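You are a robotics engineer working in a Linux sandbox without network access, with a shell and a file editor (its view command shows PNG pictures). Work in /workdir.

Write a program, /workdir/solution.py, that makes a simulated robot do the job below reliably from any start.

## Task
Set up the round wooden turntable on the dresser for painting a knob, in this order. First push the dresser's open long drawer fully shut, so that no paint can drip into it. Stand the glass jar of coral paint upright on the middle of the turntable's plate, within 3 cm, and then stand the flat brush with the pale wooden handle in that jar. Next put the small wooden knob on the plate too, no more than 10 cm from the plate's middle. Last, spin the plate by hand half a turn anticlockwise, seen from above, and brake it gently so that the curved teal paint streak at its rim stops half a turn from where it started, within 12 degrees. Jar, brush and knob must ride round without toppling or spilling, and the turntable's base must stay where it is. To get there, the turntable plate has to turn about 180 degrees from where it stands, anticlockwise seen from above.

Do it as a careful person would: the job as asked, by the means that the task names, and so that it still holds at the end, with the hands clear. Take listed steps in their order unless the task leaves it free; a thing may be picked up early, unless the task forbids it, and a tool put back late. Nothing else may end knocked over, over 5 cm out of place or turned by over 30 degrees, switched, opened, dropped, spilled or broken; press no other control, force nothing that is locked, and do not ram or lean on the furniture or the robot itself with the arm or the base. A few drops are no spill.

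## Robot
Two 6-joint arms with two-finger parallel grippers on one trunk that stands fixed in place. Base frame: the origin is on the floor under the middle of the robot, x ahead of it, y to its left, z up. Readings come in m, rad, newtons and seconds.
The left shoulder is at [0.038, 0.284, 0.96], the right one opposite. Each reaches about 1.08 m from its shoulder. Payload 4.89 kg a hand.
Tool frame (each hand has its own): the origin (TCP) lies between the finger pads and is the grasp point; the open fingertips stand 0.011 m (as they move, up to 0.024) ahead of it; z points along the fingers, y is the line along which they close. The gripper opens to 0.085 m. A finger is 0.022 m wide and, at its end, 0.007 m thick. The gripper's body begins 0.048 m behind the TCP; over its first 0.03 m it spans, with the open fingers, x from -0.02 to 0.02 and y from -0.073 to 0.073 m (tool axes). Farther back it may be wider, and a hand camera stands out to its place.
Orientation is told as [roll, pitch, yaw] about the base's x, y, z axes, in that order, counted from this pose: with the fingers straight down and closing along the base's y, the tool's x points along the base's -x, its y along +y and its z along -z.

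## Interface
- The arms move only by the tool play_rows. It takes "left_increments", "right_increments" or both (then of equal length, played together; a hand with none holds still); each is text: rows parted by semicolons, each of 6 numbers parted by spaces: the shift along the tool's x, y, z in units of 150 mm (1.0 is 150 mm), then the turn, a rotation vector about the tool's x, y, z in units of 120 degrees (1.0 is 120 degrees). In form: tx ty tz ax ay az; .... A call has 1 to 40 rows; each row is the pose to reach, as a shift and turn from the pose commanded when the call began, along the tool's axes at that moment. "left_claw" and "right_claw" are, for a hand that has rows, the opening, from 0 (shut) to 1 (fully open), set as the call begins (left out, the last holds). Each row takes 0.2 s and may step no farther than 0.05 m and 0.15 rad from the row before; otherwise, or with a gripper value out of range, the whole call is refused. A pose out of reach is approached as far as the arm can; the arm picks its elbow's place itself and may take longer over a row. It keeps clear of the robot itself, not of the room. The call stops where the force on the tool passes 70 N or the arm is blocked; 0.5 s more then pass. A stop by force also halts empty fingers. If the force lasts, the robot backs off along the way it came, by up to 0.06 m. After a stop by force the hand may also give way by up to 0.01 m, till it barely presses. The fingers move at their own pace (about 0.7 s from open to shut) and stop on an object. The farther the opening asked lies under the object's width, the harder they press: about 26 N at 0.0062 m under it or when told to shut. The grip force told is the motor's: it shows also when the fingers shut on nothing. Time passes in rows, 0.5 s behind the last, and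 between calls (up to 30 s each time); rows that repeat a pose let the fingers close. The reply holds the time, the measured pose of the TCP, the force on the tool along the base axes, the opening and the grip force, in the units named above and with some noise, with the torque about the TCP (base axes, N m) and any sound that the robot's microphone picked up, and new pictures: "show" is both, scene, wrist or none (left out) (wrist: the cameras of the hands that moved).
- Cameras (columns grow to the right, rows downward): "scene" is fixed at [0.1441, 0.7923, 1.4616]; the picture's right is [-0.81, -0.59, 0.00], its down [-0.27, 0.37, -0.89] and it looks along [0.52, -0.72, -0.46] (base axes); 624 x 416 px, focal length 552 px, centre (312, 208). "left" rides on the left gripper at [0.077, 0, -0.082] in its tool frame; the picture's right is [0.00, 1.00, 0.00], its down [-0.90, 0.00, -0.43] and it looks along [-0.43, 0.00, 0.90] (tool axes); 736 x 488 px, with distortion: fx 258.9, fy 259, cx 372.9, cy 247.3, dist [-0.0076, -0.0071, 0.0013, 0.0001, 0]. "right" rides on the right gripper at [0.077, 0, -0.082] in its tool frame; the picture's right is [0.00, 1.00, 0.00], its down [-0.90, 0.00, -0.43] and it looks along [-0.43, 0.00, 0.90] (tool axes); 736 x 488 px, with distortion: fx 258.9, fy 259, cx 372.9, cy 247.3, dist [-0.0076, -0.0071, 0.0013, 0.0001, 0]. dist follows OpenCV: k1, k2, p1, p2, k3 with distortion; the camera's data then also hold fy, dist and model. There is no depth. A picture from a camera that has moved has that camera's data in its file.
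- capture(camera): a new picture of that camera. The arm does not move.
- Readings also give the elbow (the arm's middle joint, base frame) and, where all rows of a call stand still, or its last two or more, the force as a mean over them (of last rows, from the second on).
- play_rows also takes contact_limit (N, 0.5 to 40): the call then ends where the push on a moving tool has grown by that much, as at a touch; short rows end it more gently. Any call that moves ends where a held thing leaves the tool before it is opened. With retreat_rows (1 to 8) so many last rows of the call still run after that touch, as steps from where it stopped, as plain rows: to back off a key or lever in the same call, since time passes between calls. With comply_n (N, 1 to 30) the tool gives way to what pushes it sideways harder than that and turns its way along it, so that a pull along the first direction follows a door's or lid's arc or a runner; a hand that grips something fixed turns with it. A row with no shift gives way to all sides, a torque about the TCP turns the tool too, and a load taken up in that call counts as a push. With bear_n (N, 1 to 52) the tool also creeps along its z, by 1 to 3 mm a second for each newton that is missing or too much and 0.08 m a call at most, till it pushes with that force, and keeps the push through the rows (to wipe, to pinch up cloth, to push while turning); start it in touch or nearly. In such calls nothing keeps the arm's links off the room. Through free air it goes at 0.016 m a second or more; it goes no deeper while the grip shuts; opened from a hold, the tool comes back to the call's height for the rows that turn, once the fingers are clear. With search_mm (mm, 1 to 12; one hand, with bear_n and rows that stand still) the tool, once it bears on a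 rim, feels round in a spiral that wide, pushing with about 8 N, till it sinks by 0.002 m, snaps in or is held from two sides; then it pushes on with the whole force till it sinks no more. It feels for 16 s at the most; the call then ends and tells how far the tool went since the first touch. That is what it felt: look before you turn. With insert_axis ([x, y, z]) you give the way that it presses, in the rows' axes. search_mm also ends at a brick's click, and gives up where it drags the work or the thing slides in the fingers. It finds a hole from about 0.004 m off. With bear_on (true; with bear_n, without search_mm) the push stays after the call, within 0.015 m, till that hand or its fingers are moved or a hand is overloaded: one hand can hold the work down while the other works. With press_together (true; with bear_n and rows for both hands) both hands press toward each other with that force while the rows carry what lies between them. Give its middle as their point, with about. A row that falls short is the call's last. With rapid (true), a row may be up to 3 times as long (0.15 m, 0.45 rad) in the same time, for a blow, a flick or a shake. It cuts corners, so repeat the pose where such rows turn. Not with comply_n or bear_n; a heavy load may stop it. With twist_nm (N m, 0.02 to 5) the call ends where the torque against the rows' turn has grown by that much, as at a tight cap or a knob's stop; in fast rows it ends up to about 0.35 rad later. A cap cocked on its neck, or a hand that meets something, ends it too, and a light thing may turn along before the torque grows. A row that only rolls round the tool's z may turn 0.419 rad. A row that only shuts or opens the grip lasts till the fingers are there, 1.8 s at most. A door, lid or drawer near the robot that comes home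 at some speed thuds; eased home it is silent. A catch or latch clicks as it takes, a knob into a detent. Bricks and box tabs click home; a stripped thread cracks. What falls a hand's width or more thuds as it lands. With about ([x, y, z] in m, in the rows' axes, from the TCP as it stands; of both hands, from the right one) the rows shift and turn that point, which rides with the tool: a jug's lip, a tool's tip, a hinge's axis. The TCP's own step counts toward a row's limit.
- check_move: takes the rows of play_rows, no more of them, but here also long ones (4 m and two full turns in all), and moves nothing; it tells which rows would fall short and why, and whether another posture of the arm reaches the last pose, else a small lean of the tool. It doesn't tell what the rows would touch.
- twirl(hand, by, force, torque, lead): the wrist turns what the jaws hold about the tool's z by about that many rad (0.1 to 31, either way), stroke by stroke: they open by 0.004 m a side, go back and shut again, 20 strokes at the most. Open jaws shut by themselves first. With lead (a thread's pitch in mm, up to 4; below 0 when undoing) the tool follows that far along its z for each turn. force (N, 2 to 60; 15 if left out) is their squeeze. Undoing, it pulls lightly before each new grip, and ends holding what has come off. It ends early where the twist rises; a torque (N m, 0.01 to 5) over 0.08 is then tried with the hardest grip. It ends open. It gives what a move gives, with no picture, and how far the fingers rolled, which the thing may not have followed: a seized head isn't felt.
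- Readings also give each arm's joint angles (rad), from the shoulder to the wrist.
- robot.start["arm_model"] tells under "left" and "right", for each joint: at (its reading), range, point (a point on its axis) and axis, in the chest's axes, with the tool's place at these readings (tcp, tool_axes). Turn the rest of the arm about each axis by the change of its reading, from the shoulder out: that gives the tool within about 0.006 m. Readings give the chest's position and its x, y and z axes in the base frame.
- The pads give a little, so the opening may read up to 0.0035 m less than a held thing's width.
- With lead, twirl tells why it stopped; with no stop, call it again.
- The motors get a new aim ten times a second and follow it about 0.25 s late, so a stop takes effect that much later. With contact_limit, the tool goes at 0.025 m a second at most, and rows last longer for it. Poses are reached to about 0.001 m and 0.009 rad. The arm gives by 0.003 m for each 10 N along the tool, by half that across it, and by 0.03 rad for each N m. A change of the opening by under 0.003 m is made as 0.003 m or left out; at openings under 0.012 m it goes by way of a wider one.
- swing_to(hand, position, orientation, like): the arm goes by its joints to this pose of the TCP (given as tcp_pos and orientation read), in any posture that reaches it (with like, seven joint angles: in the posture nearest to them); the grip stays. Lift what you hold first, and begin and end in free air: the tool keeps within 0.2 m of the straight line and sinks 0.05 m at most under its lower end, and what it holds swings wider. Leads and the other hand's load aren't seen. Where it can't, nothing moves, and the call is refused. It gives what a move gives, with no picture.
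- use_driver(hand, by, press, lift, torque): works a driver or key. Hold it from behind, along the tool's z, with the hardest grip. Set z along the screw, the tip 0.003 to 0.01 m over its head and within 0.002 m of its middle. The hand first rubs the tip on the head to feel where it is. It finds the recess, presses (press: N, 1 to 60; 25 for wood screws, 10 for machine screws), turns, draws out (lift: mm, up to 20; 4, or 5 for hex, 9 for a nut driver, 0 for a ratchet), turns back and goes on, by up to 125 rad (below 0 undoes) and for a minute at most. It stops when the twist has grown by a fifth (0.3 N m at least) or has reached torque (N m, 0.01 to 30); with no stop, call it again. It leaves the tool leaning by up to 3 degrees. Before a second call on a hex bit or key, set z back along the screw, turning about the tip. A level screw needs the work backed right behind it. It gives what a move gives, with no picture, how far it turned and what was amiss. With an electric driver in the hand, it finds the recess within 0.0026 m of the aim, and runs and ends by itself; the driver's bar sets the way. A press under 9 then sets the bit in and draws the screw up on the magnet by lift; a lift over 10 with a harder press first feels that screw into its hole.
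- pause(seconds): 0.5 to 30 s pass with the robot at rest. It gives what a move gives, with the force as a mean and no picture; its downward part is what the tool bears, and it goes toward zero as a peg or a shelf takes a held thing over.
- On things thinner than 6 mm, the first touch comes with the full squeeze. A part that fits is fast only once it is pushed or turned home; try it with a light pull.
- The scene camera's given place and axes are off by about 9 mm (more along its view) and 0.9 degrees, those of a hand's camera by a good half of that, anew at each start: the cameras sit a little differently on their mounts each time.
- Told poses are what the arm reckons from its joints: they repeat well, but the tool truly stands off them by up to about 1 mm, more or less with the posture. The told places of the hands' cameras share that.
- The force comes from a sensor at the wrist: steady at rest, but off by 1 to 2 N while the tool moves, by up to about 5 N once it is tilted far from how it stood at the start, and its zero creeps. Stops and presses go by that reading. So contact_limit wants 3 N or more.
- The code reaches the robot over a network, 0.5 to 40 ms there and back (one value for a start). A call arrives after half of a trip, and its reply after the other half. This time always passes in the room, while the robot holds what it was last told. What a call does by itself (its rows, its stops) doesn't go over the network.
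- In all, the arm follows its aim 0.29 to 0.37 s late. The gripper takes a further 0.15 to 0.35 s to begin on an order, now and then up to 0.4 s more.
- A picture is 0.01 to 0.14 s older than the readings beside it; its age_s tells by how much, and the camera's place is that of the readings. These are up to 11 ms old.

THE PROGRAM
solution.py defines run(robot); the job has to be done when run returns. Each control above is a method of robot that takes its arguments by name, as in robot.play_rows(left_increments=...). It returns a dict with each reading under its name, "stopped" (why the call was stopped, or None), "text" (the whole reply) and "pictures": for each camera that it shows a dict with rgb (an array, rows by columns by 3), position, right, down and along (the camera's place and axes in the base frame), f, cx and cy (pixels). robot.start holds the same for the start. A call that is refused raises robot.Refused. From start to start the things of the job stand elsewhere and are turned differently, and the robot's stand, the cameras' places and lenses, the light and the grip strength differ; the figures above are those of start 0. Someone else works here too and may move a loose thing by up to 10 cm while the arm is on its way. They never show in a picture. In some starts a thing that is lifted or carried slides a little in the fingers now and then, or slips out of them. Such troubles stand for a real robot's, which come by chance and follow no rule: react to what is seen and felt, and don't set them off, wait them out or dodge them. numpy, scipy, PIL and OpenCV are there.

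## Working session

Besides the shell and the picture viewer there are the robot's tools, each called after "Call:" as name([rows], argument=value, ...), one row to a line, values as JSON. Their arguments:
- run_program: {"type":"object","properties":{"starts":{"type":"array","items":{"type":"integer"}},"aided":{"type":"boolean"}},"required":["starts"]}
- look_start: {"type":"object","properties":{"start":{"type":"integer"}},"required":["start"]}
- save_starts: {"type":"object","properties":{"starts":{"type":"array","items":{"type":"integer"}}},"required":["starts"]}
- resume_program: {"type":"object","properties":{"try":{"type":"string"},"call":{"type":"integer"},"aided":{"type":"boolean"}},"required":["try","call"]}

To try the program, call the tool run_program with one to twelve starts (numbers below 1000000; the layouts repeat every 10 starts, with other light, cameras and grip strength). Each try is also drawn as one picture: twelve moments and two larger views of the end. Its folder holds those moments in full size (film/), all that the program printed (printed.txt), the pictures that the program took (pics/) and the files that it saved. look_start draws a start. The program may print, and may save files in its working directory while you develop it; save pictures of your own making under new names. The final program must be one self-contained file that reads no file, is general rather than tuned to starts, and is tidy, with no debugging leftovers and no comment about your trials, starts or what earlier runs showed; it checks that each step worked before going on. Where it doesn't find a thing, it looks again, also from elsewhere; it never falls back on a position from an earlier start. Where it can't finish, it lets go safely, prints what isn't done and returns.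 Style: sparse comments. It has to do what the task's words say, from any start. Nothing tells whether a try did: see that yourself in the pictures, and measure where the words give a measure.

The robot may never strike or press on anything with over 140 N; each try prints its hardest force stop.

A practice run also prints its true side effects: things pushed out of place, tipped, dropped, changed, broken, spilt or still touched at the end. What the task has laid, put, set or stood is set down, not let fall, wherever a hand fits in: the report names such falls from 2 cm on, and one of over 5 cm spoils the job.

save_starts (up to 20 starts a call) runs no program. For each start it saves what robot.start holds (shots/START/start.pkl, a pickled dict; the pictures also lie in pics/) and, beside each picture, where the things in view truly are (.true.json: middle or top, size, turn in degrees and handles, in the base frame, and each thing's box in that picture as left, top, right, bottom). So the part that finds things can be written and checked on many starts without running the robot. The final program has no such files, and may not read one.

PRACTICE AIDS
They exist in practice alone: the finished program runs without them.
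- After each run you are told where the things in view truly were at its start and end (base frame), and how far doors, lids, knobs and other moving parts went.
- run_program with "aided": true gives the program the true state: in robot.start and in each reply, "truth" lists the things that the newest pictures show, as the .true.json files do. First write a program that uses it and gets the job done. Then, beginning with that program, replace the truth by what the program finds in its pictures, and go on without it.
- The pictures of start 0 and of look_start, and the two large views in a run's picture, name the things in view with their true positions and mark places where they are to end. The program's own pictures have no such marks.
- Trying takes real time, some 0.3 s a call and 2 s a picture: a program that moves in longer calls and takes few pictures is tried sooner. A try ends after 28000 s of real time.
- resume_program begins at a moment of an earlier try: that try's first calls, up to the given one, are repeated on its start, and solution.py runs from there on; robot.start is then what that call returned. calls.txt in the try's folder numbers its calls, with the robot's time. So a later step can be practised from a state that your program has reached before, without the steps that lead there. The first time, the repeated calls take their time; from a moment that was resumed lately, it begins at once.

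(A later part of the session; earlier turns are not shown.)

Call:
run_program(starts=[5765,135,205,215,225,201,211,206], aided=false)

```text
start 5765: the program ran to its end; ended at 350 s after 176 calls; force stops 0; side effects: none; picture: runs/019_start5765/film.png
truly, at the start (base frame, m): middle dresser drawer middle [0.738, 0.0, 0.544], slid to 0.1 (shut 0.0, open 0.3); mixing jar middle [1.046, 0.356, 0.948], turned 51.0 degrees; turntable top [0.76, 0.0, 0.941], turned -90.0 degrees; flat brush middle [0.998, -0.147, 0.913], turned 163.0 degrees; wooden knob middle [0.764, 0.272, 0.92], turned 82.0 degrees; turntable plate middle [0.76, 0.0, 0.933], turned to -0.0 degrees (shut 0.0, open 360.0)
truly, at the end (base frame, m): middle dresser drawer middle [0.838, 0.0, 0.544], slid to -0.0 (shut 0.0, open 0.3); mixing jar middle [0.757, -0.001, 0.984], turned -160.0 degrees; turntable top [0.76, 0.0, 0.941], turned 90.0 degrees; flat brush middle [0.721, 0.007, 1.035], turned -10.0 degrees; wooden knob middle [0.825, -0.04, 0.956], turned -118.0 degrees; turntable plate middle [0.76, 0.0, 0.933], turned to 180.0 degrees (shut 0.0, open 360.0)
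truly, parts that move: middle dresser drawer slides from 0 (shut) to 300 (open) mm: 100 at the start, -0 to 100 on the way, -0 at the end; turntable plate turns from 0 (shut) to 360 (open) degrees: -0 at the start, -0 to 180.1 on the way, 180 at the end; left top drawer pull turns from 0 (shut) to 100 (open) degrees: 0 at the start, 0 to 0 on the way, 0 at the end; right top drawer pull turns from 0 (shut) to 100 (open) degrees: 0 at the start, 0 to 0 on the way, 0 at the end; left top dresser drawer slides from 0 (shut) to 300 (open) mm: 0 at the start, 0 to 0 on the way, 0 at the end; right top dresser drawer slides from 0 (shut) to 300 (open) mm: 0 at the start, 0 to 0 on the way, 0 at the end; left middle drawer pull turns from 0 (shut) to 100 (open) degrees: 0 at the start, 0 to 0 on the way, 0 at the end; right middle drawer pull turns from 0 (shut) to 100 (open) degrees: 0 at the start, 0 to 0 on the way, 0 at the end
Trying again: the brush slipped out of the fingers.
Trying again: the brush slipped out of the fingers.

start 135: the program ran to its end; ended at 332 s after 170 calls; force stops 0; side effects: none; picture: runs/019_start135/film.png
truly, at the start (base frame, m): middle dresser drawer middle [0.738, 0.0, 0.544], slid to 0.1 (shut 0.0, open 0.3); mixing jar middle [1.046, 0.356, 0.948], turned 51.0 degrees; turntable top [0.76, 0.0, 0.941], turned -90.0 degrees; flat brush middle [0.998, -0.147, 0.913], turned 163.0 degrees; wooden knob middle [0.764, 0.272, 0.92], turned 82.0 degrees; turntable plate middle [0.76, 0.0, 0.933], turned to -0.0 degrees (shut 0.0, open 360.0)
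truly, at the end (base frame, m): middle dresser drawer middle [0.838, 0.0, 0.544], slid to -0.0 (shut 0.0, open 0.3); mixing jar middle [0.759, -0.003, 0.984], turned -157.0 degrees; turntable top [0.76, 0.0, 0.941], turned 91.0 degrees; flat brush middle [0.725, -0.016, 1.034], turned 22.0 degrees; wooden knob middle [0.827, -0.041, 0.956], turned -116.0 degrees; turntable plate middle [0.76, 0.0, 0.933], turned to 180.8 degrees (shut 0.0, open 360.0)
truly, parts that move: middle dresser drawer slides from 0 (shut) to 300 (open) mm: 100 at the start, -0 to 100 on the way, -0 at the end; turntable plate turns from 0 (shut) to 360 (open) degrees: -0 at the start, -0 to 181.2 on the way, 180.8 at the end; left top drawer pull turns from 0 (shut) to 100 (open) degrees: 0 at the start, 0 to 0 on the way, 0 at the end; right top drawer pull turns from 0 (shut) to 100 (open) degrees: 0 at the start, 0 to 0 on the way, 0 at the end; right top dresser drawer slides from 0 (shut) to 300 (open) mm: 0 at the start, 0 to 0 on the way, 0 at the end; left top dresser drawer slides from 0 (shut) to 300 (open) mm: 0 at the start, 0 to 0 on the way, 0 at the end; right middle drawer pull turns from 0 (shut) to 100 (open) degrees: 0 at the start, 0 to 0 on the way, 0 at the end; left middle drawer pull turns from 0 (shut) to 100 (open) degrees: 0 at the start, 0 to 0 on the way, 0 at the end
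Trying again: the brush slipped out of the fingers.
Trying again: the brush slipped out of the fingers.

start 205: the program ran to its end; ended at 288 s after 153 calls; force stops 0; side effects: none; picture: runs/019_start205/film.png
truly, at the start (base frame, m): middle dresser drawer middle [0.738, 0.0, 0.544], slid to 0.1 (shut 0.0, open 0.3); mixing jar middle [1.046, 0.356, 0.948], turned 51.0 degrees; turntable top [0.76, 0.0, 0.941], turned -90.0 degrees; flat brush middle [0.998, -0.147, 0.913], turned 163.0 degrees; wooden knob middle [0.764, 0.272, 0.92], turned 82.0 degrees; turntable plate middle [0.76, 0.0, 0.933], turned to -0.0 degrees (shut 0.0, open 360.0)
truly, at the end (base frame, m): middle dresser drawer middle [0.838, 0.0, 0.544], slid to -0.0 (shut 0.0, open 0.3); mixing jar middle [0.762, -0.002, 0.984], turned -161.0 degrees; turntable top [0.76, 0.0, 0.941], turned 91.0 degrees; flat brush middle [0.729, 0.012, 1.035], turned -23.0 degrees; wooden knob middle [0.828, -0.039, 0.956], turned -116.0 degrees; turntable plate middle [0.76, 0.0, 0.933], turned to 181.2 degrees (shut 0.0, open 360.0)
truly, parts that move: middle dresser drawer slides from 0 (shut) to 300 (open) mm: 100 at the start, -0 to 100 on the way, -0 at the end; turntable plate turns from 0 (shut) to 360 (open) degrees: -0 at the start, -0 to 181.2 on the way, 181.2 at the end; left top drawer pull turns from 0 (shut) to 100 (open) degrees: 0 at the start, 0 to 0 on the way, 0 at the end; right top drawer pull turns from 0 (shut) to 100 (open) degrees: 0 at the start, 0 to 0 on the way, 0 at the end; left top dresser drawer slides from 0 (shut) to 300 (open) mm: 0 at the start, 0 to 0 on the way, 0 at the end; right top dresser drawer slides from 0 (shut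) to 300 (open) mm: 0 at the start, 0 to 0 on the way, 0 at the end; left middle drawer pull turns from 0 (shut) to 100 (open) degrees: 0 at the start, 0 to 0.1 on the way, 0.1 at the end; right middle drawer pull turns from 0 (shut) to 100 (open) degrees: 0 at the start, 0 to 0.1 on the way, 0.1 at the end

start 215: the program ran to its end; ended at 233 s after 110 calls; force stops 0; side effects: none; picture: runs/019_start215/film.png
truly, at the start (base frame, m): middle dresser drawer middle [0.738, 0.0, 0.544], slid to 0.1 (shut 0.0, open 0.3); mixing jar middle [1.046, 0.356, 0.948], turned 51.0 degrees; turntable top [0.76, 0.0, 0.941], turned -90.0 degrees; flat brush middle [0.998, -0.147, 0.913], turned 163.0 degrees; wooden knob middle [0.764, 0.272, 0.92], turned 82.0 degrees; turntable plate middle [0.76, 0.0, 0.933], turned to -0.0 degrees (shut 0.0, open 360.0)
truly, at the end (base frame, m): middle dresser drawer middle [0.838, 0.0, 0.544], slid to -0.0 (shut 0.0, open 0.3); mixing jar middle [0.765, 0.0, 0.984], turned 22.0 degrees; turntable top [0.76, 0.0, 0.941], turned -91.0 degrees; flat brush middle [0.981, -0.074, 0.93], turned 178.0 degrees; wooden knob middle [0.764, 0.272, 0.92], turned 82.0 degrees; turntable plate middle [0.76, 0.0, 0.933], turned to -0.6 degrees (shut 0.0, open 360.0)
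truly, parts that move: middle dresser drawer slides from 0 (shut) to 300 (open) mm: 100 at the start, -0 to 100 on the way, -0 at the end; turntable plate turns from 0 (shut) to 360 (open) degrees: -0 at the start, -0.6 to 0.3 on the way, -0.6 at the end; right top drawer pull turns from 0 (shut) to 100 (open) degrees: 0 at the start, 0 to 0 on the way, 0 at the end; left top drawer pull turns from 0 (shut) to 100 (open) degrees: 0 at the start, 0 to 0 on the way, 0 at the end; left top dresser drawer slides from 0 (shut) to 300 (open) mm: 0 at the start, 0 to 0 on the way, 0 at the end; right top dresser drawer slides from 0 (shut) to 300 (open) mm: 0 at the start, 0 to 0 on the way, 0 at the end; left middle drawer pull turns from 0 (shut) to 100 (open) degrees: 0 at the start, 0 to 0 on the way, 0 at the end; right middle drawer pull turns from 0 (shut) to 100 (open) degrees: 0 at the start, 0 to 0 on the way, 0 at the end
Trying again: the brush slipped out of the fingers.
Stopped: the brush is nowhere to be seen. Not done: stand the brush in the jar; put the knob on the plate; spin the plate half a turn; see that jar, brush and knob still stand.

start 225: the program ran to its end; ended at 252 s after 139 calls; force stops 0; side effects: none; picture: runs/019_start225/film.png
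truly, at the start (base frame, m): middle dresser drawer middle [0.738, 0.0, 0.544], slid to 0.1 (shut 0.0, open 0.3); mixing jar middle [1.046, 0.356, 0.948], turned 51.0 degrees; turntable top [0.76, 0.0, 0.941], turned -90.0 degrees; flat brush middle [0.998, -0.147, 0.913], turned 163.0 degrees; wooden knob middle [0.764, 0.272, 0.92], turned 82.0 degrees; turntable plate middle [0.76, 0.0, 0.933], turned to -0.0 degrees (shut 0.0, open 360.0)
truly, at the end (base frame, m): middle dresser drawer middle [0.838, 0.0, 0.544], slid to -0.0 (shut 0.0, open 0.3); mixing jar middle [0.763, -0.003, 0.984], turned -164.0 degrees; turntable top [0.76, 0.0, 0.941], turned 90.0 degrees; flat brush middle [0.734, 0.005, 1.05], turned -8.0 degrees; wooden knob middle [0.828, -0.038, 0.956], turned -118.0 degrees; turntable plate middle [0.76, 0.0, 0.933], turned to 180.3 degrees (shut 0.0, open 360.0)
truly, parts that move: middle dresser drawer slides from 0 (shut) to 300 (open) mm: 100 at the start, -0 to 100 on the way, -0 at the end; turntable plate turns from 0 (shut) to 360 (open) degrees: -0 at the start, -0 to 180.4 on the way, 180.3 at the end; left top drawer pull turns from 0 (shut) to 100 (open) degrees: 0 at the start, 0 to 0 on the way, 0 at the end; right top drawer pull turns from 0 (shut) to 100 (open) degrees: 0 at the start, 0 to 0 on the way, 0 at the end; right top dresser drawer slides from 0 (shut) to 300 (open) mm: 0 at the start, 0 to 0 on the way, 0 at the end; left top dresser drawer slides from 0 (shut) to 300 (open) mm: 0 at the start, 0 to 0 on the way, 0 at the end; left middle drawer pull turns from 0 (shut) to 100 (open) degrees: 0 at the start, 0 to 0 on the way, 0 at the end; right middle drawer pull turns from 0 (shut) to 100 (open) degrees: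 0 at the start, 0 to 0 on the way, 0 at the end

start 201: the program ran to its end; ended at 279 s after 140 calls; force stops 0; side effects: none; picture: runs/019_start201/film.png
truly, at the start (base frame, m): middle dresser drawer middle [0.688, -0.05, 0.544], slid to 0.1 (shut 0.0, open 0.3); mixing jar middle [0.947, 0.307, 0.948], turned 175.0 degrees; turntable top [0.71, -0.05, 0.941], turned -90.0 degrees; flat brush middle [0.902, -0.049, 0.913], turned -71.0 degrees; wooden knob middle [0.887, 0.108, 0.92], turned -32.0 degrees; turntable plate middle [0.71, -0.05, 0.933], turned to -0.0 degrees (shut 0.0, open 360.0)
truly, at the end (base frame, m): middle dresser drawer middle [0.788, -0.05, 0.544], slid to -0.0 (shut 0.0, open 0.3); mixing jar middle [0.71, -0.05, 0.984], turned -36.0 degrees; turntable top [0.71, -0.05, 0.941], turned 90.0 degrees; flat brush middle [0.674, -0.043, 1.034], turned -11.0 degrees; wooden knob middle [0.772, -0.096, 0.956], turned 133.0 degrees; turntable plate middle [0.71, -0.05, 0.933], turned to 180.0 degrees (shut 0.0, open 360.0)
truly, parts that move: middle dresser drawer slides from 0 (shut) to 300 (open) mm: 100 at the start, -0 to 100 on the way, -0 at the end; turntable plate turns from 0 (shut) to 360 (open) degrees: -0 at the start, -0 to 180 on the way, 180 at the end; left top drawer pull turns from 0 (shut) to 100 (open) degrees: 0 at the start, 0 to 0 on the way, 0 at the end; right top drawer pull turns from 0 (shut) to 100 (open) degrees: 0 at the start, 0 to 0 on the way, 0 at the end; left top dresser drawer slides from 0 (shut) to 300 (open) mm: 0 at the start, 0 to 0 on the way, 0 at the end; right top dresser drawer slides from 0 (shut) to 300 (open) mm: 0 at the start, 0 to 0 on the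 way, 0 at the end; right middle drawer pull turns from 0 (shut) to 100 (open) degrees: 0 at the start, 0 to 0 on the way, 0 at the end

start 211: the program ran to its end; ended at 354 s after 156 calls; force stops 0; side effects: none; picture: runs/019_start211/film.png
truly, at the start (base frame, m): middle dresser drawer middle [0.688, -0.05, 0.544], slid to 0.1 (shut 0.0, open 0.3); mixing jar middle [0.947, 0.307, 0.948], turned 175.0 degrees; turntable top [0.71, -0.05, 0.941], turned -90.0 degrees; flat brush middle [0.902, -0.049, 0.913], turned -71.0 degrees; wooden knob middle [0.887, 0.108, 0.92], turned -32.0 degrees; turntable plate middle [0.71, -0.05, 0.933], turned to -0.0 degrees (shut 0.0, open 360.0)
truly, at the end (base frame, m): middle dresser drawer middle [0.788, -0.05, 0.544], slid to -0.0 (shut 0.0, open 0.3); mixing jar middle [0.708, -0.05, 0.984], turned -34.0 degrees; turntable top [0.71, -0.05, 0.941], turned 91.0 degrees; flat brush middle [0.672, -0.042, 1.034], turned -12.0 degrees; wooden knob middle [0.772, -0.098, 0.956], turned 133.0 degrees; turntable plate middle [0.71, -0.05, 0.933], turned to 180.7 degrees (shut 0.0, open 360.0)
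truly, parts that move: middle dresser drawer slides from 0 (shut) to 300 (open) mm: 100 at the start, -0 to 100 on the way, -0 at the end; turntable plate turns from 0 (shut) to 360 (open) degrees: -0 at the start, -0 to 180.7 on the way, 180.7 at the end; left top drawer pull turns from 0 (shut) to 100 (open) degrees: 0 at the start, 0 to 0 on the way, 0 at the end; right top drawer pull turns from 0 (shut) to 100 (open) degrees: 0 at the start, 0 to 0 on the way, 0 at the end; left top dresser drawer slides from 0 (shut) to 300 (open) mm: 0 at the start, 0 to 0 on the way, 0 at the end; right top dresser drawer slides from 0 (shut) to 300 (open) mm: 0 at the start, 0 to 0 on the way, 0 at the end; right middle drawer pull turns from 0 (shut) to 100 (open) degrees: 0 at the start, 0 to 0 on the way, 0 at the end; right bottom drawer pull turns from 0 (shut) to 100 (open) degrees: 0 at the start, 0 to 0 on the way, 0 at the end

start 206: the program ran to its end; ended at 255 s after 137 calls; force stops 0; side effects: none; picture: runs/019_start206/film.png
truly, at the start (base frame, m): middle dresser drawer middle [0.638, 0.0, 0.544], slid to 0.1 (shut 0.0, open 0.3); mixing jar middle [0.803, 0.405, 0.948], turned 0.0 degrees; turntable top [0.66, 0.0, 0.941], turned -90.0 degrees; flat brush middle [0.836, -0.059, 0.913], turned -99.0 degrees; wooden knob middle [0.783, 0.316, 0.92], turned 74.0 degrees; turntable plate middle [0.66, 0.0, 0.933], turned to -0.0 degrees (shut 0.0, open 360.0)
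truly, at the end (base frame, m): middle dresser drawer middle [0.738, 0.0, 0.544], slid to -0.0 (shut 0.0, open 0.3); mixing jar middle [0.656, -0.001, 0.984], turned 151.0 degrees; turntable top [0.66, 0.0, 0.941], turned 91.0 degrees; flat brush middle [0.628, -0.023, 1.035], turned 37.0 degrees; wooden knob middle [0.725, -0.046, 0.956], turned -132.0 degrees; turntable plate middle [0.66, 0.0, 0.933], turned to 180.6 degrees (shut 0.0, open 360.0)
truly, parts that move: middle dresser drawer slides from 0 (shut) to 300 (open) mm: 100 at the start, -0 to 100 on the way, -0 at the end; turntable plate turns from 0 (shut) to 360 (open) degrees: -0 at the start, -0 to 180.9 on the way, 180.6 at the end; right top drawer pull turns from 0 (shut) to 100 (open) degrees: 0 at the start, 0 to 0 on the way, 0 at the end; left top drawer pull turns from 0 (shut) to 100 (open) degrees: 0 at the start, 0 to 0 on the way, 0 at the end; right top dresser drawer slides from 0 (shut) to 300 (open) mm: 0 at the start, 0 to 0 on the way, 0 at the end; left top dresser drawer slides from 0 (shut) to 300 (open) mm: 0 at the start, 0 to 0 on the way, 0 at the end; right middle drawer pull turns from 0 (shut) to 100 (open) degrees: 0 at the start, 0 to 0 on the way, 0 at the end; right bottom drawer pull turns from 0 (shut) to 100 (open) degrees: 0 at the start, 0 to 0 on the way, 0 at the end
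```

```bash
cd /workdir; for s in 5765 135 205 215 225 211; do echo == $s; sed -n '/PLAN brush/,/Done: stand the brush/p' runs/019_start$s/trace.txt | grep -v "fit brush\|    pic\|spot knob" | cut -c1-210 | head -48; done; cat /tmp/mc6.txt
```

```text
== 5765
  PLAN brush None
  PLAN brush right cost 2.12 grip 1.06 tilt 33 yaw -17 open 0.045 held [-0.011  0.     0.02 ] -> tilt 33 yaw -20 [ 0.91  -0.224  0.913] axis z 1.00 [2, 1, 2]
     . l 104.8 [0.4401 0.3801 1.3009] [ 0.6 -0.2  0.1] 0.0852  
     . r 108.9 [ 0.9262 -0.1321  1.0314] [ 1.4 -0.1 -1.5] 0.0452  
  FOUND brush [ 0.999 -0.147  0.913] 162 0
     . r 111.6 [ 0.9878 -0.1421  0.9682] [ 1.   0.  -1.5] 0.0452  
  FOUND brush [ 0.997 -0.147  0.913] 162 0
     . r 112.7 [ 0.9854 -0.1415  0.9686] [ 1.9 -0.2 -2. ] 0.0452  
     . r 115.7 [ 1.0066 -0.1483  0.934 ] [ 2.1  0.3 -1. ] 0.0452  
     . r 117.2 [ 1.0069 -0.1479  0.9338] [ 2.3  0.  -0.7] 0.02  
     . r 119.0 [ 0.9568 -0.1926  0.9446] [ 1.8  0.1 -1.1] 0.0 stopped in row 7 (right hand): the held thing left the tool; the commanded  
Trying again: the brush slipped out of the fingers.
     . r 120.3 [ 0.9568 -0.1927  0.9447] [ 1.7  0.1 -1.5] 0.022  
     . r 121.8 [ 0.9567 -0.1926  0.9948] [ 1.8 -0.2 -2.2] 0.022  
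     . l 124.5 [0.6517 0.1116 1.1848] [0.9 0.9 0.5] 0.0852  
     . r 128.4 [ 0.6502 -0.1134  1.184 ] [ 1.2 -0.6 -0.1] 0.0852  
   brush in jar 216.0 38.0 [ 0.7121 -0.1203  1.0255] [76.232] [-0.0462]
   spot brush [ 0.9908 -0.1611  0.9134] 0.828
  FOUND brush [ 0.991 -0.159  0.913] 161 0
  PLAN brush None
  PLAN brush right cost 2.03 grip 0.86 tilt 33 yaw -19 open 0.047 held [-0.036 -0.     0.02 ] -> tilt 33 yaw -20 [ 0.91  -0.224  0.913] axis z 1.00 [2, 1, 2]
     . l 148.0 [0.4404 0.3793 1.3012] [1.2 0.5 0.4] 0.0852  
     . r 152.1 [ 0.9398 -0.1496  1.0317] [ 1.2  0.4 -2. ] 0.0472  
  FOUND brush [ 0.987 -0.158  0.913] 161 0
     . r 153.8 [ 0.9994 -0.1624  0.969 ] [ 1.3  0.5 -1.4] 0.0472  
  FOUND brush [ 0.986 -0.157  0.913] 160 0
     . r 154.9 [ 0.9991 -0.162   0.9685] [ 1.4 -0.1 -1.5] 0.0472  
     . r 157.8 [ 1.0199 -0.1703  0.9337] [ 1.7  0.3 -1.2] 0.0472  
     . r 159.9 [ 1.0196 -0.1699  0.9333] [ 1.8  0.2 -1.5] 0.0248  
     . r 162.4 [ 0.9559 -0.2257  0.9452] [ 1.7  0.  -2.2] 0.0248  
     . r 163.3 [ 0.956  -0.2256  0.9531] [ 1.7 -0.1 -2.4] 0.0248  
     . r 164.4 [ 0.9436 -0.237   0.9534] [ 1.9  0.1 -2.6] 0.0248  
     . r 165.3 [ 0.9437 -0.2369  0.9534] [ 1.9  0.1 -2.3] 0.0248  
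     . r 166.3 [ 0.9438 -0.2368  0.9456] [ 1.9 -0.2 -2.3] 0.0248  
     . r 168.8 [ 0.944  -0.2369  0.9325] [ 1.8 -0.2 -0.8] 0.0248 stopped in row 10 (right hand): the force on the tool changed by as much as 
  set down brush [ 0.     0.    -0.642]
     . r 170.3 [ 0.944  -0.2369  0.9325] [ 1.5  0.  -1.5] 0.0476  
     . r 173.0 [ 0.8584 -0.2155  1.031 ] [ 1.4 -0.3 -1.7] 0.0476  
  PLAN brush right cost 1.10 grip 0.59 tilt 12 yaw -20 open 0.047 held [-0.042  0.     0.019] -> tilt 71 yaw -9 [ 0.792 -0.006  1.043] axis z 0.52 [1, 30]
     . r 174.7 [ 0.9023 -0.231   1.0414] [ 0.2  0.3 -0.9] 0.0476  
  FOUND brush [ 0.912 -0.225  0.913] 159 0
     . r 176.4 [ 0.9437 -0.2376  0.968 ] [ 0.3 -0.4 -0.9] 0.0476  
  FOUND brush [ 0.912 -0.225  0.913] 159 0
     . r 177.4 [ 0.9435 -0.2378  0.9677] [ 0.3  0.1 -0.9] 0.0476  
     . r 179.9 [ 0.9507 -0.24    0.9326] [ 0.7  0.2 -1. ] 0.0476  
     . r 182.1 [ 0.9507 -0.2395  0.9361] [0.4 0.8 4.4] 0.022  
     . r 183.4 [ 0.9507 -0.2401  0.9759] [ 0.6  0.6 -1. ] 0.0 stopped in row 4 (right hand): the held thing left the tool; the commanded  
Trying again: the brush slipped out of the fingers.
== 135
  PLAN brush None
  PLAN brush right cost 2.08 grip 1.06 tilt 33 yaw -17 open 0.045 held [-0.011  0.     0.02 ] -> tilt 33 yaw -20 [ 0.911 -0.221  0.912] axis z 1.00 [2, 1, 2]
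     . l 105.8 [0.4398 0.3803 1.3001] [ 0.5 -0.8  0.5] 0.0851  
     . r 109.8 [ 0.932  -0.1318  1.0311] [-0.9  2.4  0.2] 0.0448  
  FOUND brush [ 1.002 -0.146  0.912] 163 0
     . r 111.5 [ 0.9912 -0.1417  0.9679] [-1.3  2.1 -0.1] 0.0448  
  FOUND brush [ 1.001 -0.145  0.912] 162 0
     . r 112.6 [ 0.9903 -0.1403  0.968 ] [-0.3  2.5  0.5] 0.0448  
     . r 115.5 [ 1.0122 -0.1476  0.9333] [-0.8  2.6  0.1] 0.0448  
     . r 117.7 [ 1.0121 -0.1475  0.9334] [-1.3  2.3  1.2] 0.0212  
     . r 119.0 [ 0.9946 -0.1622  0.9453] [-1.5  2.5 -0.3] 0.0 stopped in row 4 (right hand): the held thing left the tool; the commanded  
Trying again: the brush slipped out of the fingers.
     . r 120.2 [ 0.9945 -0.1625  0.9455] [-0.8  2.5  0. ] 0.022  
     . r 121.7 [ 0.9943 -0.1624  0.9948] [-0.5  2.4  0.1] 0.022  
     . l 124.4 [0.6517 0.1133 1.182 ] [ 0.3 -0.9  1. ] 0.0851  
     . r 128.4 [ 0.6519 -0.1117  1.1824] [-0.4  0.8  0.5] 0.0851  
   brush in jar 228.0 38.0 [ 0.7389 -0.1087  1.0217] [-0.2603] [0.0741]
   spot brush [ 1.0102 -0.137   0.9118] 0.771
  FOUND brush [ 1.01  -0.137  0.912] 161 0
  PLAN brush None
  PLAN brush right cost 2.31 grip 1.10 tilt 42 yaw -19 open 0.047 held [-0.034  0.     0.019] -> tilt 42 yaw -20 [ 0.911 -0.221  0.912] axis z 1.00 [2, 1, 2]
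     . l 148.0 [0.4399 0.3801 1.3003] [-0.1 -0.8  0.7] 0.0851  
     . r 151.9 [ 0.94   -0.1205  1.0211] [-1.1  2.7  0.3] 0.0472  
  FOUND brush [ 1.011 -0.137  0.912] 161 0
     . r 153.6 [ 1.0129 -0.1375  0.9658] [-1.2  3.   0.2] 0.0472  
  FOUND brush [ 1.009 -0.136  0.912] 161 0
     . r 154.7 [ 1.011  -0.1365  0.9653] [-1.4  3.  -0.3] 0.0472  
     . r 157.8 [ 1.0409 -0.1476  0.9302] [-1.   3.3 -0.3] 0.0472  
     . r 159.9 [ 1.0408 -0.1475  0.9303] [-0.6  3.3  0.5] 0.0256  
     . r 162.8 [ 0.9587 -0.2192  0.9425] [-0.9  2.9 -0.3] 0.0256  
     . r 163.7 [ 0.959  -0.2192  0.9502] [-1.2  3.2 -0.7] 0.0256  
     . r 164.8 [ 0.9429 -0.2329  0.9506] [-0.9  3.5 -0.8] 0.0256  
     . r 165.7 [ 0.9432 -0.2327  0.9505] [-0.5  3.4 -0.7] 0.0256  
     . r 166.7 [ 0.9434 -0.233   0.9425] [-1.   3.1 -0.3] 0.0256  
     . r 169.2 [ 0.9432 -0.2329  0.9305] [-0.8  3.1  1.2] 0.0256 stopped in row 10 (right hand): the force on the tool changed by as much as 
  set down brush [ 0.      0.     -0.2469]
     . r 170.5 [ 0.9432 -0.233   0.9305] [-0.6  3.   0.2] 0.0472  
     . r 173.4 [ 0.841  -0.2054  1.021 ] [-0.7  2.9 -0.5] 0.0472  
  PLAN brush right cost 1.05 grip 0.54 tilt 12 yaw -20 open 0.047 held [-0.042  0.     0.019] -> tilt 71 yaw -9 [ 0.792 -0.002  1.041] axis z 0.52 [1, 30]
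     . r 175.1 [ 0.9036 -0.227   1.0394] [-0.2  1.3  0.1] 0.0472  
  FOUND brush [ 0.911 -0.22   0.912] 161 0
     . r 177.0 [ 0.9433 -0.231   0.9665] [-0.1  0.6  0.7] 0.0472  
  FOUND brush [ 0.911 -0.219  0.912] 161 0
     . r 178.1 [ 0.9424 -0.2302  0.9658] [-0.1  0.6  0.7] 0.0472  
     . r 180.6 [ 0.9494 -0.2331  0.931 ] [-0.2  1.   0.4] 0.0472  
     . r 181.9 [ 0.9499 -0.2329  0.931 ] [-0.1  1.4  0.6] 0.0268  
     . r 183.3 [ 0.9497 -0.2329  0.976 ] [0.  1.1 0.1] 0.0 stopped in row 4 (right hand): the held thing left the tool; the commanded  
Trying again: the brush slipped out of the fingers.
== 205
  PLAN brush None
  PLAN brush right cost 1.82 grip 1.04 tilt 42 yaw -17 open 0.047 held [-0.034  0.     0.019] -> tilt 42 yaw -20 [ 0.939 -0.222  0.913] axis z 1.00 [2, 1, 2]
     . l 100.9 [0.4395 0.38   1.3001] [-0.3  0.6  0.6] 0.0848  
     . r 105.0 [ 0.9308 -0.1317  1.0238] [ 1.8 -0.4  0.9] 0.0472  
  FOUND brush [ 1.001 -0.148  0.913] 162 0
     . r 106.6 [ 1.0038 -0.1474  0.9679] [ 1.9 -0.8  1.6] 0.0472  
  FOUND brush [ 0.999 -0.147  0.913] 162 0
     . r 107.7 [ 1.0017 -0.1468  0.9674] [ 1.7 -1.1  1. ] 0.0472  
     . r 110.7 [ 1.0318 -0.1572  0.9325] [ 1.3 -1.   0.9] 0.0472  
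     . r 112.6 [ 1.0318 -0.1572  0.9328] [ 1.5 -0.6  1.5] 0.0252  
     . r 114.8 [ 0.981  -0.2211  0.9443] [ 2.  -1.1  0.8] 0.0252  
     . r 115.7 [ 0.9813 -0.2208  0.9528] [ 1.3 -0.6  0.2] 0.0252  
     . r 116.7 [ 0.9713 -0.233   0.9526] [1.9 0.5 0.4] 0.0252  
     . r 117.5 [ 0.9713 -0.2333  0.9526] [ 1.8 -0.3  0. ] 0.0252  
     . r 118.5 [ 0.9716 -0.2334  0.9446] [ 1.  -0.8  0.9] 0.0252  
     . r 121.0 [ 0.971  -0.2331  0.9319] [ 1.7 -0.8  2.1] 0.0252 stopped in row 10 (right hand): the force on the tool changed by as much as 
  set down brush [0.     0.     0.1481]
     . r 122.3 [ 0.971  -0.2331  0.9319] [ 1.3 -0.9  1.8] 0.0472  
     . r 125.1 [ 0.8685 -0.2072  1.0225] [ 1.2 -1.5  0.8] 0.0472  
  PLAN brush right cost 1.28 grip 0.64 tilt 12 yaw -20 open 0.045 held [-0.017  0.     0.019] -> tilt 71 yaw -9 [ 0.788 -0.003  1.042] axis z 0.52 [1, 28]
     . r 127.2 [ 0.9082 -0.2192  1.0401] [ 0.8 -0.5 -0.6] 0.044  
  FOUND brush [ 0.939 -0.222  0.913] 159 0
     . r 128.8 [ 0.9475 -0.224   0.968 ] [ 0.1 -0.5  1. ] 0.044  
  FOUND brush [ 0.938 -0.222  0.913] 159 0
     . r 129.8 [ 0.9474 -0.224   0.9677] [ 0.7 -0.2  0.8] 0.044  
     . r 132.3 [ 0.9542 -0.2272  0.9325] [ 0.  -0.3  0.7] 0.044  
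     . r 133.7 [ 0.9544 -0.2272  0.9388] [-0.6  0.4  9.9] 0.016  
     . r 135.7 [ 0.9546 -0.2272  0.9384] [0.3 0.5 0.9] 0.0448  
     . r 137.0 [ 0.9476 -0.2244  0.9675] [ 0.  -0.5  0.9] 0.0448  
     . r 138.4 [ 0.9072 -0.2198  1.0398] [0.3 0.2 0.7] 0.0448  
     . l 141.9 [0.6503 0.1135 1.1833] [-0.4  0.2  0.6] 0.0848  
     . r 145.6 [ 0.6503 -0.112   1.1834] [-0.1 -0.5  1.1] 0.0848  
   brush in jar 126.0 38.0 [0.7274 0.0915 1.0498] [-1.] [0.2709]
   spot brush [ 0.9416 -0.2224  0.9128] 0.778
  FOUND brush [ 0.94  -0.222  0.913] 159 0
  PLAN brush right cost 1.35 grip 0.66 tilt 23 yaw -21 open 0.047 held [-0.039  0.     0.02 ] -> tilt 82 yaw -24 [ 0.785 -0.01   1.042] axis z 0.52 [1, 25]
     . l 154.2 [0.4403 0.3799 1.3005] [-0.2  0.2  0. ] 0.0848  
     . r 157.8 [ 0.9103 -0.219   1.0366] [0.2 0.  0.6] 0.0468  
  FOUND brush [ 0.939 -0.222  0.913] 159 0
     . r 159.4 [ 0.9618 -0.2292  0.9674] [1.8 0.1 1.4] 0.0468  
  FOUND brush [ 0.938 -0.221  0.913] 159 0
     . r 160.4 [ 0.9602 -0.2289  0.9678] [ 1.2 -0.2  1.6] 0.0468  
     . r 163.1 [ 0.9745 -0.2342  0.9331] [ 1.2 -0.1  1.4] 0.0468  
     . r 164.9 [ 0.9745 -0.2342  0.9331] [ 0.8 -0.2  1.2] 0.0256  
     . r 166.3 [ 0.9741 -0.2342  0.978 ] [-0.2 -0.6  0.5] 0.0256  
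     . r 175.0 [ 0.8043 -0.0188  1.201 ] [ 2.2 -2.5  0.2] 0.0256  
     . l 177.6 [0.6826 0.1738 1.3903] [-0.6  0.7  0.6] 0.0848  
     . l 180.3 [0.4402 0.3797 1.2998] [-0.2  0.6  0.7] 0.0848  
== 215
  PLAN brush None
  PLAN brush right cost 2.12 grip 1.06 tilt 33 yaw -17 open 0.045 held [-0.011  0.     0.02 ] -> tilt 33 yaw -20 [ 0.912 -0.223  0.913] axis z 1.00 [2, 1, 2]
     . l 102.6 [0.4399 0.3792 1.3003] [ 2.4 -1.6 -0.9] 0.0853  
     . r 106.5 [ 0.9288 -0.1313  1.0301] [ 0.7 -1.6 -0.7] 0.0453  
  FOUND brush [ 1.002 -0.147  0.913] 163 0
     . r 108.2 [ 0.9898 -0.1433  0.9667] [ 0.1 -1.4 -0.5] 0.0453  
  FOUND brush [ 0.999 -0.145  0.913] 162 0
     . r 109.3 [ 0.9875 -0.1415  0.9667] [ 1.  -1.9 -0.4] 0.0453  
     . r 112.1 [ 1.0087 -0.1485  0.9318] [ 0.4 -1.3 -0.7] 0.0453  
     . r 114.2 [ 1.0087 -0.1484  0.9317] [ 0.4 -1.3 -0.7] 0.0211  
     . r 116.9 [ 0.9365 -0.2142  0.9441] [ 0.7 -0.8 -1.2] 0.0211  
     . r 117.7 [ 0.9364 -0.2143  0.9518] [ 0.5 -1.  -0.9] 0.0211  
     . r 118.8 [ 0.9218 -0.2266  0.952 ] [ 0.3 -1.6 -1.2] 0.0208  
     . r 119.6 [ 0.922  -0.2264  0.9517] [ 0.2 -1.3 -1.2] 0.0208  
     . r 120.7 [ 0.922  -0.2266  0.9437] [ 0.6 -0.9 -1. ] 0.0208  
     . r 123.0 [ 0.9226 -0.2266  0.9327] [ 1.2 -0.9  0.5] 0.0208 stopped in row 9 (right hand): the force on the tool changed by as much as  
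  set down brush [0.     0.     0.1481]
     . r 124.5 [ 0.9226 -0.2266  0.9327] [ 1.  -1.  -0.3] 0.0453  
     . r 127.1 [ 0.8367 -0.2057  1.0306] [ 0.9 -1.3 -0.8] 0.0453  
  PLAN brush right cost 1.10 grip 0.59 tilt 12 yaw -20 open 0.047 held [-0.042  0.     0.019] -> tilt 71 yaw -9 [ 0.795 -0.005  1.042] axis z 0.52 [1, 30]
     . r 128.6 [ 0.9034 -0.2284  1.0403] [ 0.3 -0.7 -1.5] 0.0456  
  FOUND brush [ 0.914 -0.223  0.913] 162 0
     . r 130.5 [ 0.9458 -0.2329  0.9664] [ 0.5 -0.5 -1. ] 0.0453  
  FOUND brush [ 0.913 -0.222  0.913] 162 0
     . r 131.6 [ 0.9441 -0.2329  0.9666] [ 0.7 -0.2 -0.1] 0.0453  
     . r 134.0 [ 0.9515 -0.2355  0.9315] [ 0.3 -0.1 -0.4] 0.0453  
     . r 135.4 [ 0.9512 -0.2345  0.935 ] [0.9 0.3 5.6] 0.0205  
     . r 136.9 [ 0.9517 -0.2354  0.9766] [ 0.3 -0.2 -0.4] 0.0201  
     . r 142.2 [ 0.8782 -0.06    1.1858] [ 1.7 -3.1 -0.9] 0.0 stopped in row 25 (right hand): the held thing left the tool; the commanded 
Trying again: the brush slipped out of the fingers.
     . r 143.5 [ 0.8782 -0.0601  1.1859] [ 1.4 -2.8 -0.8] 0.022  
     . r 144.9 [ 0.8783 -0.06    1.2356] [ 1.  -3.  -1.1] 0.022  
     . l 147.8 [0.6513 0.1114 1.1839] [ 1.8 -0.5 -1. ] 0.0853  
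     . r 152.1 [ 0.6511 -0.1122  1.1839] [ 0.2 -0.3  0.1] 0.0853  
   brush in jar 222.0 38.0 [ 0.6994 -0.0779  1.0298] [-1.2399] [0.0411]
   spot brush [ 0.9963 -0.07    0.9308] 0.415
   spot brush [ 1.0863 -0.082   0.9128] 0.408
   spot brush [ 0.8493 -0.361   0.9128] 0.363
   spot brush [ 0.6303 -0.019   0.9488] 0.306
  FOUND brush None None
     . l 159.1 [0.6199 0.1986 1.1601] [ 0.  -0.6  0.5] 0.0853  
     . r 161.6 [ 0.6197 -0.2006  1.16  ] [ 0.9 -0.3  0. ] 0.0853  
   brush in jar 216.0 38.0 [ 0.7037 -0.0972  1.0282] [55.4105] [-0.0432]
   spot brush [ 0.9963 -0.07    0.9308] 0.404
   spot brush [ 1.0893 -0.085   0.9128] 0.394
   spot brush [ 0.8523 -0.367   0.9128] 0.366
   spot brush [ 0.6273 -0.019   0.9488] 0.304
  FOUND brush None None
== 225
  PLAN brush None
  PLAN brush right cost 2.12 grip 1.06 tilt 33 yaw -17 open 0.045 held [-0.011  0.     0.02 ] -> tilt 33 yaw -20 [ 0.91  -0.223  0.912] axis z 1.00 [2, 1, 2]
     . l 100.9 [0.4399 0.3802 1.3   ] [-0.3 -0.3 -1.4] 0.0853  
     . r 105.7 [ 0.9259 -0.1318  1.0284] [-1.1 -1.4 -1.2] 0.0451  
  FOUND brush [ 0.999 -0.148  0.912] 163 0
     . r 107.3 [ 0.9885 -0.1448  0.9676] [-1.5 -1.1 -1.1] 0.0451  
  FOUND brush [ 0.999 -0.147  0.912] 163 0
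     . r 108.4 [ 0.9879 -0.1435  0.9674] [-1.2 -1.1 -1.1] 0.0451  
     . r 111.2 [ 1.0092 -0.1507  0.9328] [-0.9 -1.1 -0.6] 0.0451  
     . r 113.3 [ 1.0091 -0.1509  0.9329] [-0.7 -0.8 -0.5] 0.0208  
     . r 115.9 [ 0.9348 -0.2143  0.9441] [-1.  -1.  -1.3] 0.0208  
     . r 116.8 [ 0.9347 -0.2146  0.9524] [-1.2 -1.2 -1.7] 0.0208  
     . r 117.8 [ 0.9202 -0.226   0.9524] [-0.6 -0.8 -1.2] 0.0208  
     . r 118.7 [ 0.9203 -0.226   0.9525] [-0.6 -1.1 -1.2] 0.0208  
     . r 119.7 [ 0.9205 -0.2259  0.9447] [-0.7 -1.3 -1.1] 0.0208  
     . r 122.0 [ 0.9202 -0.2266  0.9328] [-1.2 -1.4  0. ] 0.0208 stopped in row 9 (right hand): the force on the tool changed by as much as  
  set down brush [0.     0.     0.5432]
     . r 123.3 [ 0.9202 -0.2266  0.9328] [-1.3 -1.5 -0.9] 0.0451  
     . r 125.9 [ 0.8349 -0.2061  1.0297] [-0.5 -1.3 -1.4] 0.0451  
  PLAN brush right cost 1.10 grip 0.59 tilt 12 yaw -20 open 0.047 held [-0.042 -0.     0.019] -> tilt 71 yaw -9 [ 0.787 -0.003  1.042] axis z 0.52 [1, 30]
     . r 127.4 [ 0.9023 -0.2293  1.0395] [-0.8 -0.8 -0.4] 0.0483  
  FOUND brush [ 0.908 -0.222  0.912] 160 0
     . r 129.1 [ 0.9405 -0.2342  0.9668] [-0.6 -0.6 -0.5] 0.0483  
  FOUND brush [ 0.908 -0.222  0.912] 159 0
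     . r 130.1 [ 0.9404 -0.2342  0.9668] [-0.3 -0.8 -0.6] 0.0483  
     . r 132.5 [ 0.9476 -0.2363  0.9312] [-0.3 -0.5 -0.2] 0.0483  
     . r 134.0 [ 0.9476 -0.2366  0.9322] [-0.1 -0.2  2.4] 0.0205  
     . r 135.4 [ 0.9476 -0.2366  0.977 ] [ 0.2 -0.5 -1.2] 0.0205  
     . r 144.1 [ 0.8093 -0.0067  1.2025] [-3.  -2.4 -2.4] 0.0205  
     . l 146.5 [0.6827 0.1817 1.3893] [ 0.  -0.1 -0.8] 0.0853  
     . l 149.2 [0.4399 0.3799 1.3001] [-0.3 -0.8 -1.5] 0.0853  
   in hand (0, np.float64(-0.06981317007977318)) [ 1.1822 -0.1673  0.9318  0.9205] [0.3628 0.2805 0.7576 0.626 ]
  FOUND brush [ 0.799 -0.005  1.16 ] 171 58
     . r 150.1 [ 0.8091 -0.0064  1.2024] [-2.5 -3.1 -2.9] 0.0205  
     . r 155.2 [ 0.7926 -0.0041  1.1041] [-3.9 -2.1 -2.3] 0.0127 stopped in row 22 (right hand): the force on the tool changed by as much as 
  set down brush [ 1.9053 -0.2942 16.3912]
     . r 156.5 [ 0.7927 -0.0042  1.1041] [-2.6 -2.7 -1.6] 0.0467  
     . r 159.0 [0.6977 0.0104 1.1497] [-2.3 -2.4 -2.1] 0.0467  
     . l 161.4 [0.6546 0.1866 1.2385] [-0.4  0.2 -0.7] 0.0853  
     . r 165.9 [ 0.6498 -0.1125  1.1832] [-0.6 -0.5 -1. ] 0.0853  
  plate [-1.    0.25  0.  ]
   fit jar [0.947] [1.0001]
  FOUND jar [0.756 0.002 0.983] -27 0
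   brush in jar 348.0 18.0 [ 0.7935 -0.0046  1.0502] [0.9587] [0.7589]
  FOUND brush [ 0.793 -0.005  1.05 ] 167 71
Done: stand the brush in the jar
== 211
  PLAN brush None
  PLAN brush left cost 4.19 grip 3.42 tilt 33 yaw -71 open 0.048 held [0.026 0.    0.019] -> tilt 33 yaw -60 [0.943 0.177 0.912] axis z 1.00 [2, 1, 2]
     . r 103.3 [ 0.4399 -0.3802  1.3   ] [-0.5  0.2 -0.5] 0.0853  
     . l 105.6 [ 0.8658 -0.0126  1.0299] [-0.7 -0.5 -0.1] 0.0484  
  FOUND brush [ 0.903 -0.049  0.912] -71 0
     . l 107.8 [ 0.9029 -0.0521  0.9667] [ 0.1 -0.1 -0.3] 0.0484  
  FOUND brush [ 0.902 -0.048  0.912] -72 0
     . l 109.4 [ 0.8659 -0.0127  1.0293] [ 0.4 -1.2 -0.6] 0.0484  
  PLAN brush None
  PLAN brush None
  NUDGE right [ 0.9543 -0.1124  0.9339] [ 0.927  -0.1416  0.9339]
     . l 140.3 [0.4397 0.3802 1.2998] [ 0.4 -1.5 -0.1] 0.0853  
     . r 145.5 [ 0.9299 -0.1166  0.9903] [-1.   0.9 -1.2] 0.0  
     . r 149.4 [ 0.9539 -0.1124  0.9334] [-1.4  1.1 -0.9] 0.0  
     . r 152.1 [ 0.927  -0.142   0.9335] [-1.5  1.1 -0.9] 0.0  
     . r 154.4 [ 0.9088 -0.1378  0.987 ] [-1.5  1.  -1.1] 0.0  
     . l 157.9 [0.6125 0.0712 1.1831] [ 0.  -0.7  0.2] 0.0853  
     . r 160.6 [ 0.6003 -0.1598  1.1832] [-1.   0.7 -0.6] 0.0853  
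   brush in jar 216.0 38.0 [ 0.6524 -0.1207  1.031 ] [-1.0185] [0.1041]
   spot brush [ 0.9075 -0.0449  0.9125] 0.758
  FOUND brush [ 0.91  -0.047  0.912] -93 0
  PLAN brush None
  PLAN brush left cost 1.79 grip 1.16 tilt 42 yaw -93 open 0.047 held [-0.056  0.     0.019] -> tilt 42 yaw -80 [0.943 0.147 0.912] axis z 1.00 [1, 12]
     . r 180.1 [ 0.4407 -0.3796  1.3002] [-1.1  0.4 -0.8] 0.0853  
     . l 184.9 [0.8916 0.0916 1.022 ] [ 0.1  0.4 -0.3] 0.0473  
  FOUND brush [ 0.908 -0.048  0.912] -93 0
     . l 187.0 [0.9118 0.0401 0.9666] [ 0.7  0.3 -0.7] 0.0473  
  FOUND brush [ 0.908 -0.048  0.912] -93 0
     . l 189.4 [0.9124 0.0396 0.9664] [ 0.1  0.8 -0.6] 0.0473  
     . l 192.4 [0.9114 0.0084 0.9311] [ 1.   0.5 -0.1] 0.0473  
     . l 193.8 [0.9113 0.0085 0.9308] [0.7 0.3 0.4] 0.0265  
     . l 195.3 [0.9112 0.0085 0.976 ] [ 0.3  0.5 -1.5] 0.0265  
     . l 200.3 [0.9336 0.2021 0.9512] [ 0.7 -0.6 -0.8] 0.0265  
     . l 201.2 [0.9336 0.2021 0.9511] [ 0.8 -0.9 -0.8] 0.0265  
     . l 202.2 [0.9341 0.2023 0.9431] [ 0.5 -0.5 -0.5] 0.0265  
     . l 204.8 [0.9342 0.2027 0.9297] [0.4 0.6 0.2] 0.0265 stopped in row 10 (left hand): the force on the tool changed by as much as  
  set down brush [ 0.      0.     -1.4321]
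     . l 206.2 [0.9342 0.2027 0.9297] [ 0.3  0.3 -0.4] 0.0468  
     . l 208.9 [0.9017 0.2833 1.0219] [ 0.8 -0.2 -0.2] 0.0468  
  PLAN brush left cost 0.76 grip 0.26 tilt 23 yaw -80 open 0.047 held [-0.051  0.     0.02 ] -> tilt 36 yaw -11 [ 0.743 -0.057  1.042] axis z 0.52 [1, 37]
     . l 214.7 [0.9015 0.2416 1.036 ] [ 0.4  0.  -1. ] 0.0468  
  FOUND brush [0.945 0.147 0.912] -80 0
     . l 216.6 [0.933  0.2123 0.9668] [ 0.1  0.3 -0.4] 0.0468  
  FOUND brush [0.945 0.146 0.912] -80 0
     . l 217.9 [0.933  0.2109 0.967 ] [ 0.6 -0.9 -0.2] 0.0468  
     . l 220.5 [0.9362 0.1967 0.9322] [ 0.4 -0.2 -0.5] 0.0468  
     . l 221.8 [0.9363 0.1968 0.9322] [ 0.7 -0.1 -0.3] 0.0265  
     . l 223.2 [0.9357 0.1969 0.9768] [-0.3  0.5 -0.7] 0.0265  
0 tx 0.71 rel [0.32 0.29] yaw 0: [direct l 1.5 inset 0.040 high 0.06 rows 41] 1s
3 tx 0.76 rel [0.07 0.48] yaw 0: [direct l 0.8 inset 0.040 high 0.06 rows 46] 2s
7 tx 0.66 rel [0.31 0.35] yaw 0: [direct l 0.9 inset 0.045 high 0.06 rows 44] 1s
25 tx 0.76 rel [0.31 0.36] yaw 0: [direct l 1.7 inset 0.049 high 0.06 rows 44] 1s
jar  40 direct 40 nudge 0 none 0 inset<0 0 <.05 4 <.08 17 rows mean 39 max 46
2 tx 0.76 rel [-0.08  0.33] yaw 0: [direct l 1.0 inset 0.042 high 0.06 rows 30] 3s
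11 tx 0.71 rel [0.15 0.1 ] yaw 0: [direct l 3.2 inset 0.041 high 0.15 rows 42] 1s
15 tx 0.76 rel [-0.07  0.34] yaw 0: [direct l 1.0 inset 0.042 high 0.06 rows 31] 4s
19 tx 0.71 rel [-0.07  0.47] yaw 0: [direct l 1.1 inset 0.049 high 0.06 rows 42] 2s
20 tx 0.71 rel [-0.01  0.47] yaw 0: [direct l 0.7 inset 0.042 high 0.06 rows 42] 0s
21 tx 0.71 rel [0.2  0.08] yaw 0: [direct r 2.2 inset 0.035 high 0.20 rows 50] 7s
29 tx 0.71 rel [-0.05  0.49] yaw 0: [direct l 0.8 inset 0.028 high 0.06 rows 43] 1s
30 tx 0.71 rel [0.1  0.49] yaw 0: [direct l 0.7 inset 0.028 high 0.06 rows 46] 0s
31 tx 0.71 rel [0.18 0.15] yaw 0: [direct l 2.3 inset -0.085 high 0.26 rows 67] 36s
32 tx 0.76 rel [-0.07  0.29] yaw 0: [direct l 0.9 inset 0.046 high 0.06 rows 26] 4s
37 tx 0.66 rel [0.31 0.48] yaw 0: [direct l 0.8 inset 0.041 high 0.06 rows 54] 0s
39 tx 0.71 rel [-0.09  0.43] yaw 0: [direct l 1.3 inset 0.033 high 0.06 rows 38] 6s
knob  40 direct 40 nudge 0 none 0 inset<0 1 <.05 12 <.08 39 rows mean 39 max 67
12 tx 0.76 rel [-0.05  0.43] yaw 71: [direct l 1.9 inset 0.041 high 0.06 rows 47] 12s
15 tx 0.76 rel [-0.09  0.34] yaw 17: [direct l 2.0 inset 0.029 high 0.06 rows 36] 12s
20 tx 0.71 rel [0.09 0.47] yaw 39: [direct l 1.4 inset 0.045 high 0.06 rows 46] 35s
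30 tx 0.71 rel [0.11 0.5 ] yaw -122: [direct l 1.2 inset 0.016 high 0.06 rows 48] 1s
32 tx 0.76 rel [-0.01  0.37] yaw 27: [direct l 1.3 inset 0.041 high 0.06 rows 38] 2s
37 tx 0.66 rel [0.31 0.49] yaw -78: [lying l 2.9 inset 0.027 high 0.03 rows 32] [direct l 1.6 inset 0.052 high 0.06 rows 54] 7s
39 tx 0.71 rel [-0.02  0.4 ] yaw 60: [direct l 1.4 inset 0.047 high 0.06 rows 44] 3s
knob lie 30 direct 25 nudge 0 none 0 inset<0 0 <.05 7 <.08 30 rows mean 62 max 135
17 tx 0.66 rel [0.01 0.09] yaw 0: [direct l 1.8 inset 0.037 high 0.13 rows 22] 1s
20 tx 0.71 rel [-0.09  0.03] yaw 0: [direct l 0.5 inset 0.026 high 0.06 rows 6] 0s
27 tx 0.66 rel [0.08 0.02] yaw 0: [direct r 7.7 inset -0.093 high 0.37 rows 102] 12s
knob plate 20 direct 19 nudge 0 none 0 inset<0 1 <.05 3 <.08 16 rows mean 23 max 102
jar way 20 direct 20 nudge 0 none 0 inset<0 0 <.05 0 <.08 3 rows mean 33 max 43
brush rim 30 direct 6 nudge 8 none 0 inset<0 0 <.05 0 <.08 1 rows mean 70 max 92
brush rag 30 direct 16 nudge 2 none 0 inset<0 0 <.05 0 <.08 1 rows mean 67 max 121
12 tx 0.76 rel [ 0.05 -0.08] yaw -178: [direct r 2.0 inset 0.022 high 0.28 rows 51] 2s
brush plate 20 direct 18 nudge 0 none 0 inset<0 0 <.05 1 <.08 1 rows mean 71 max 118
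```

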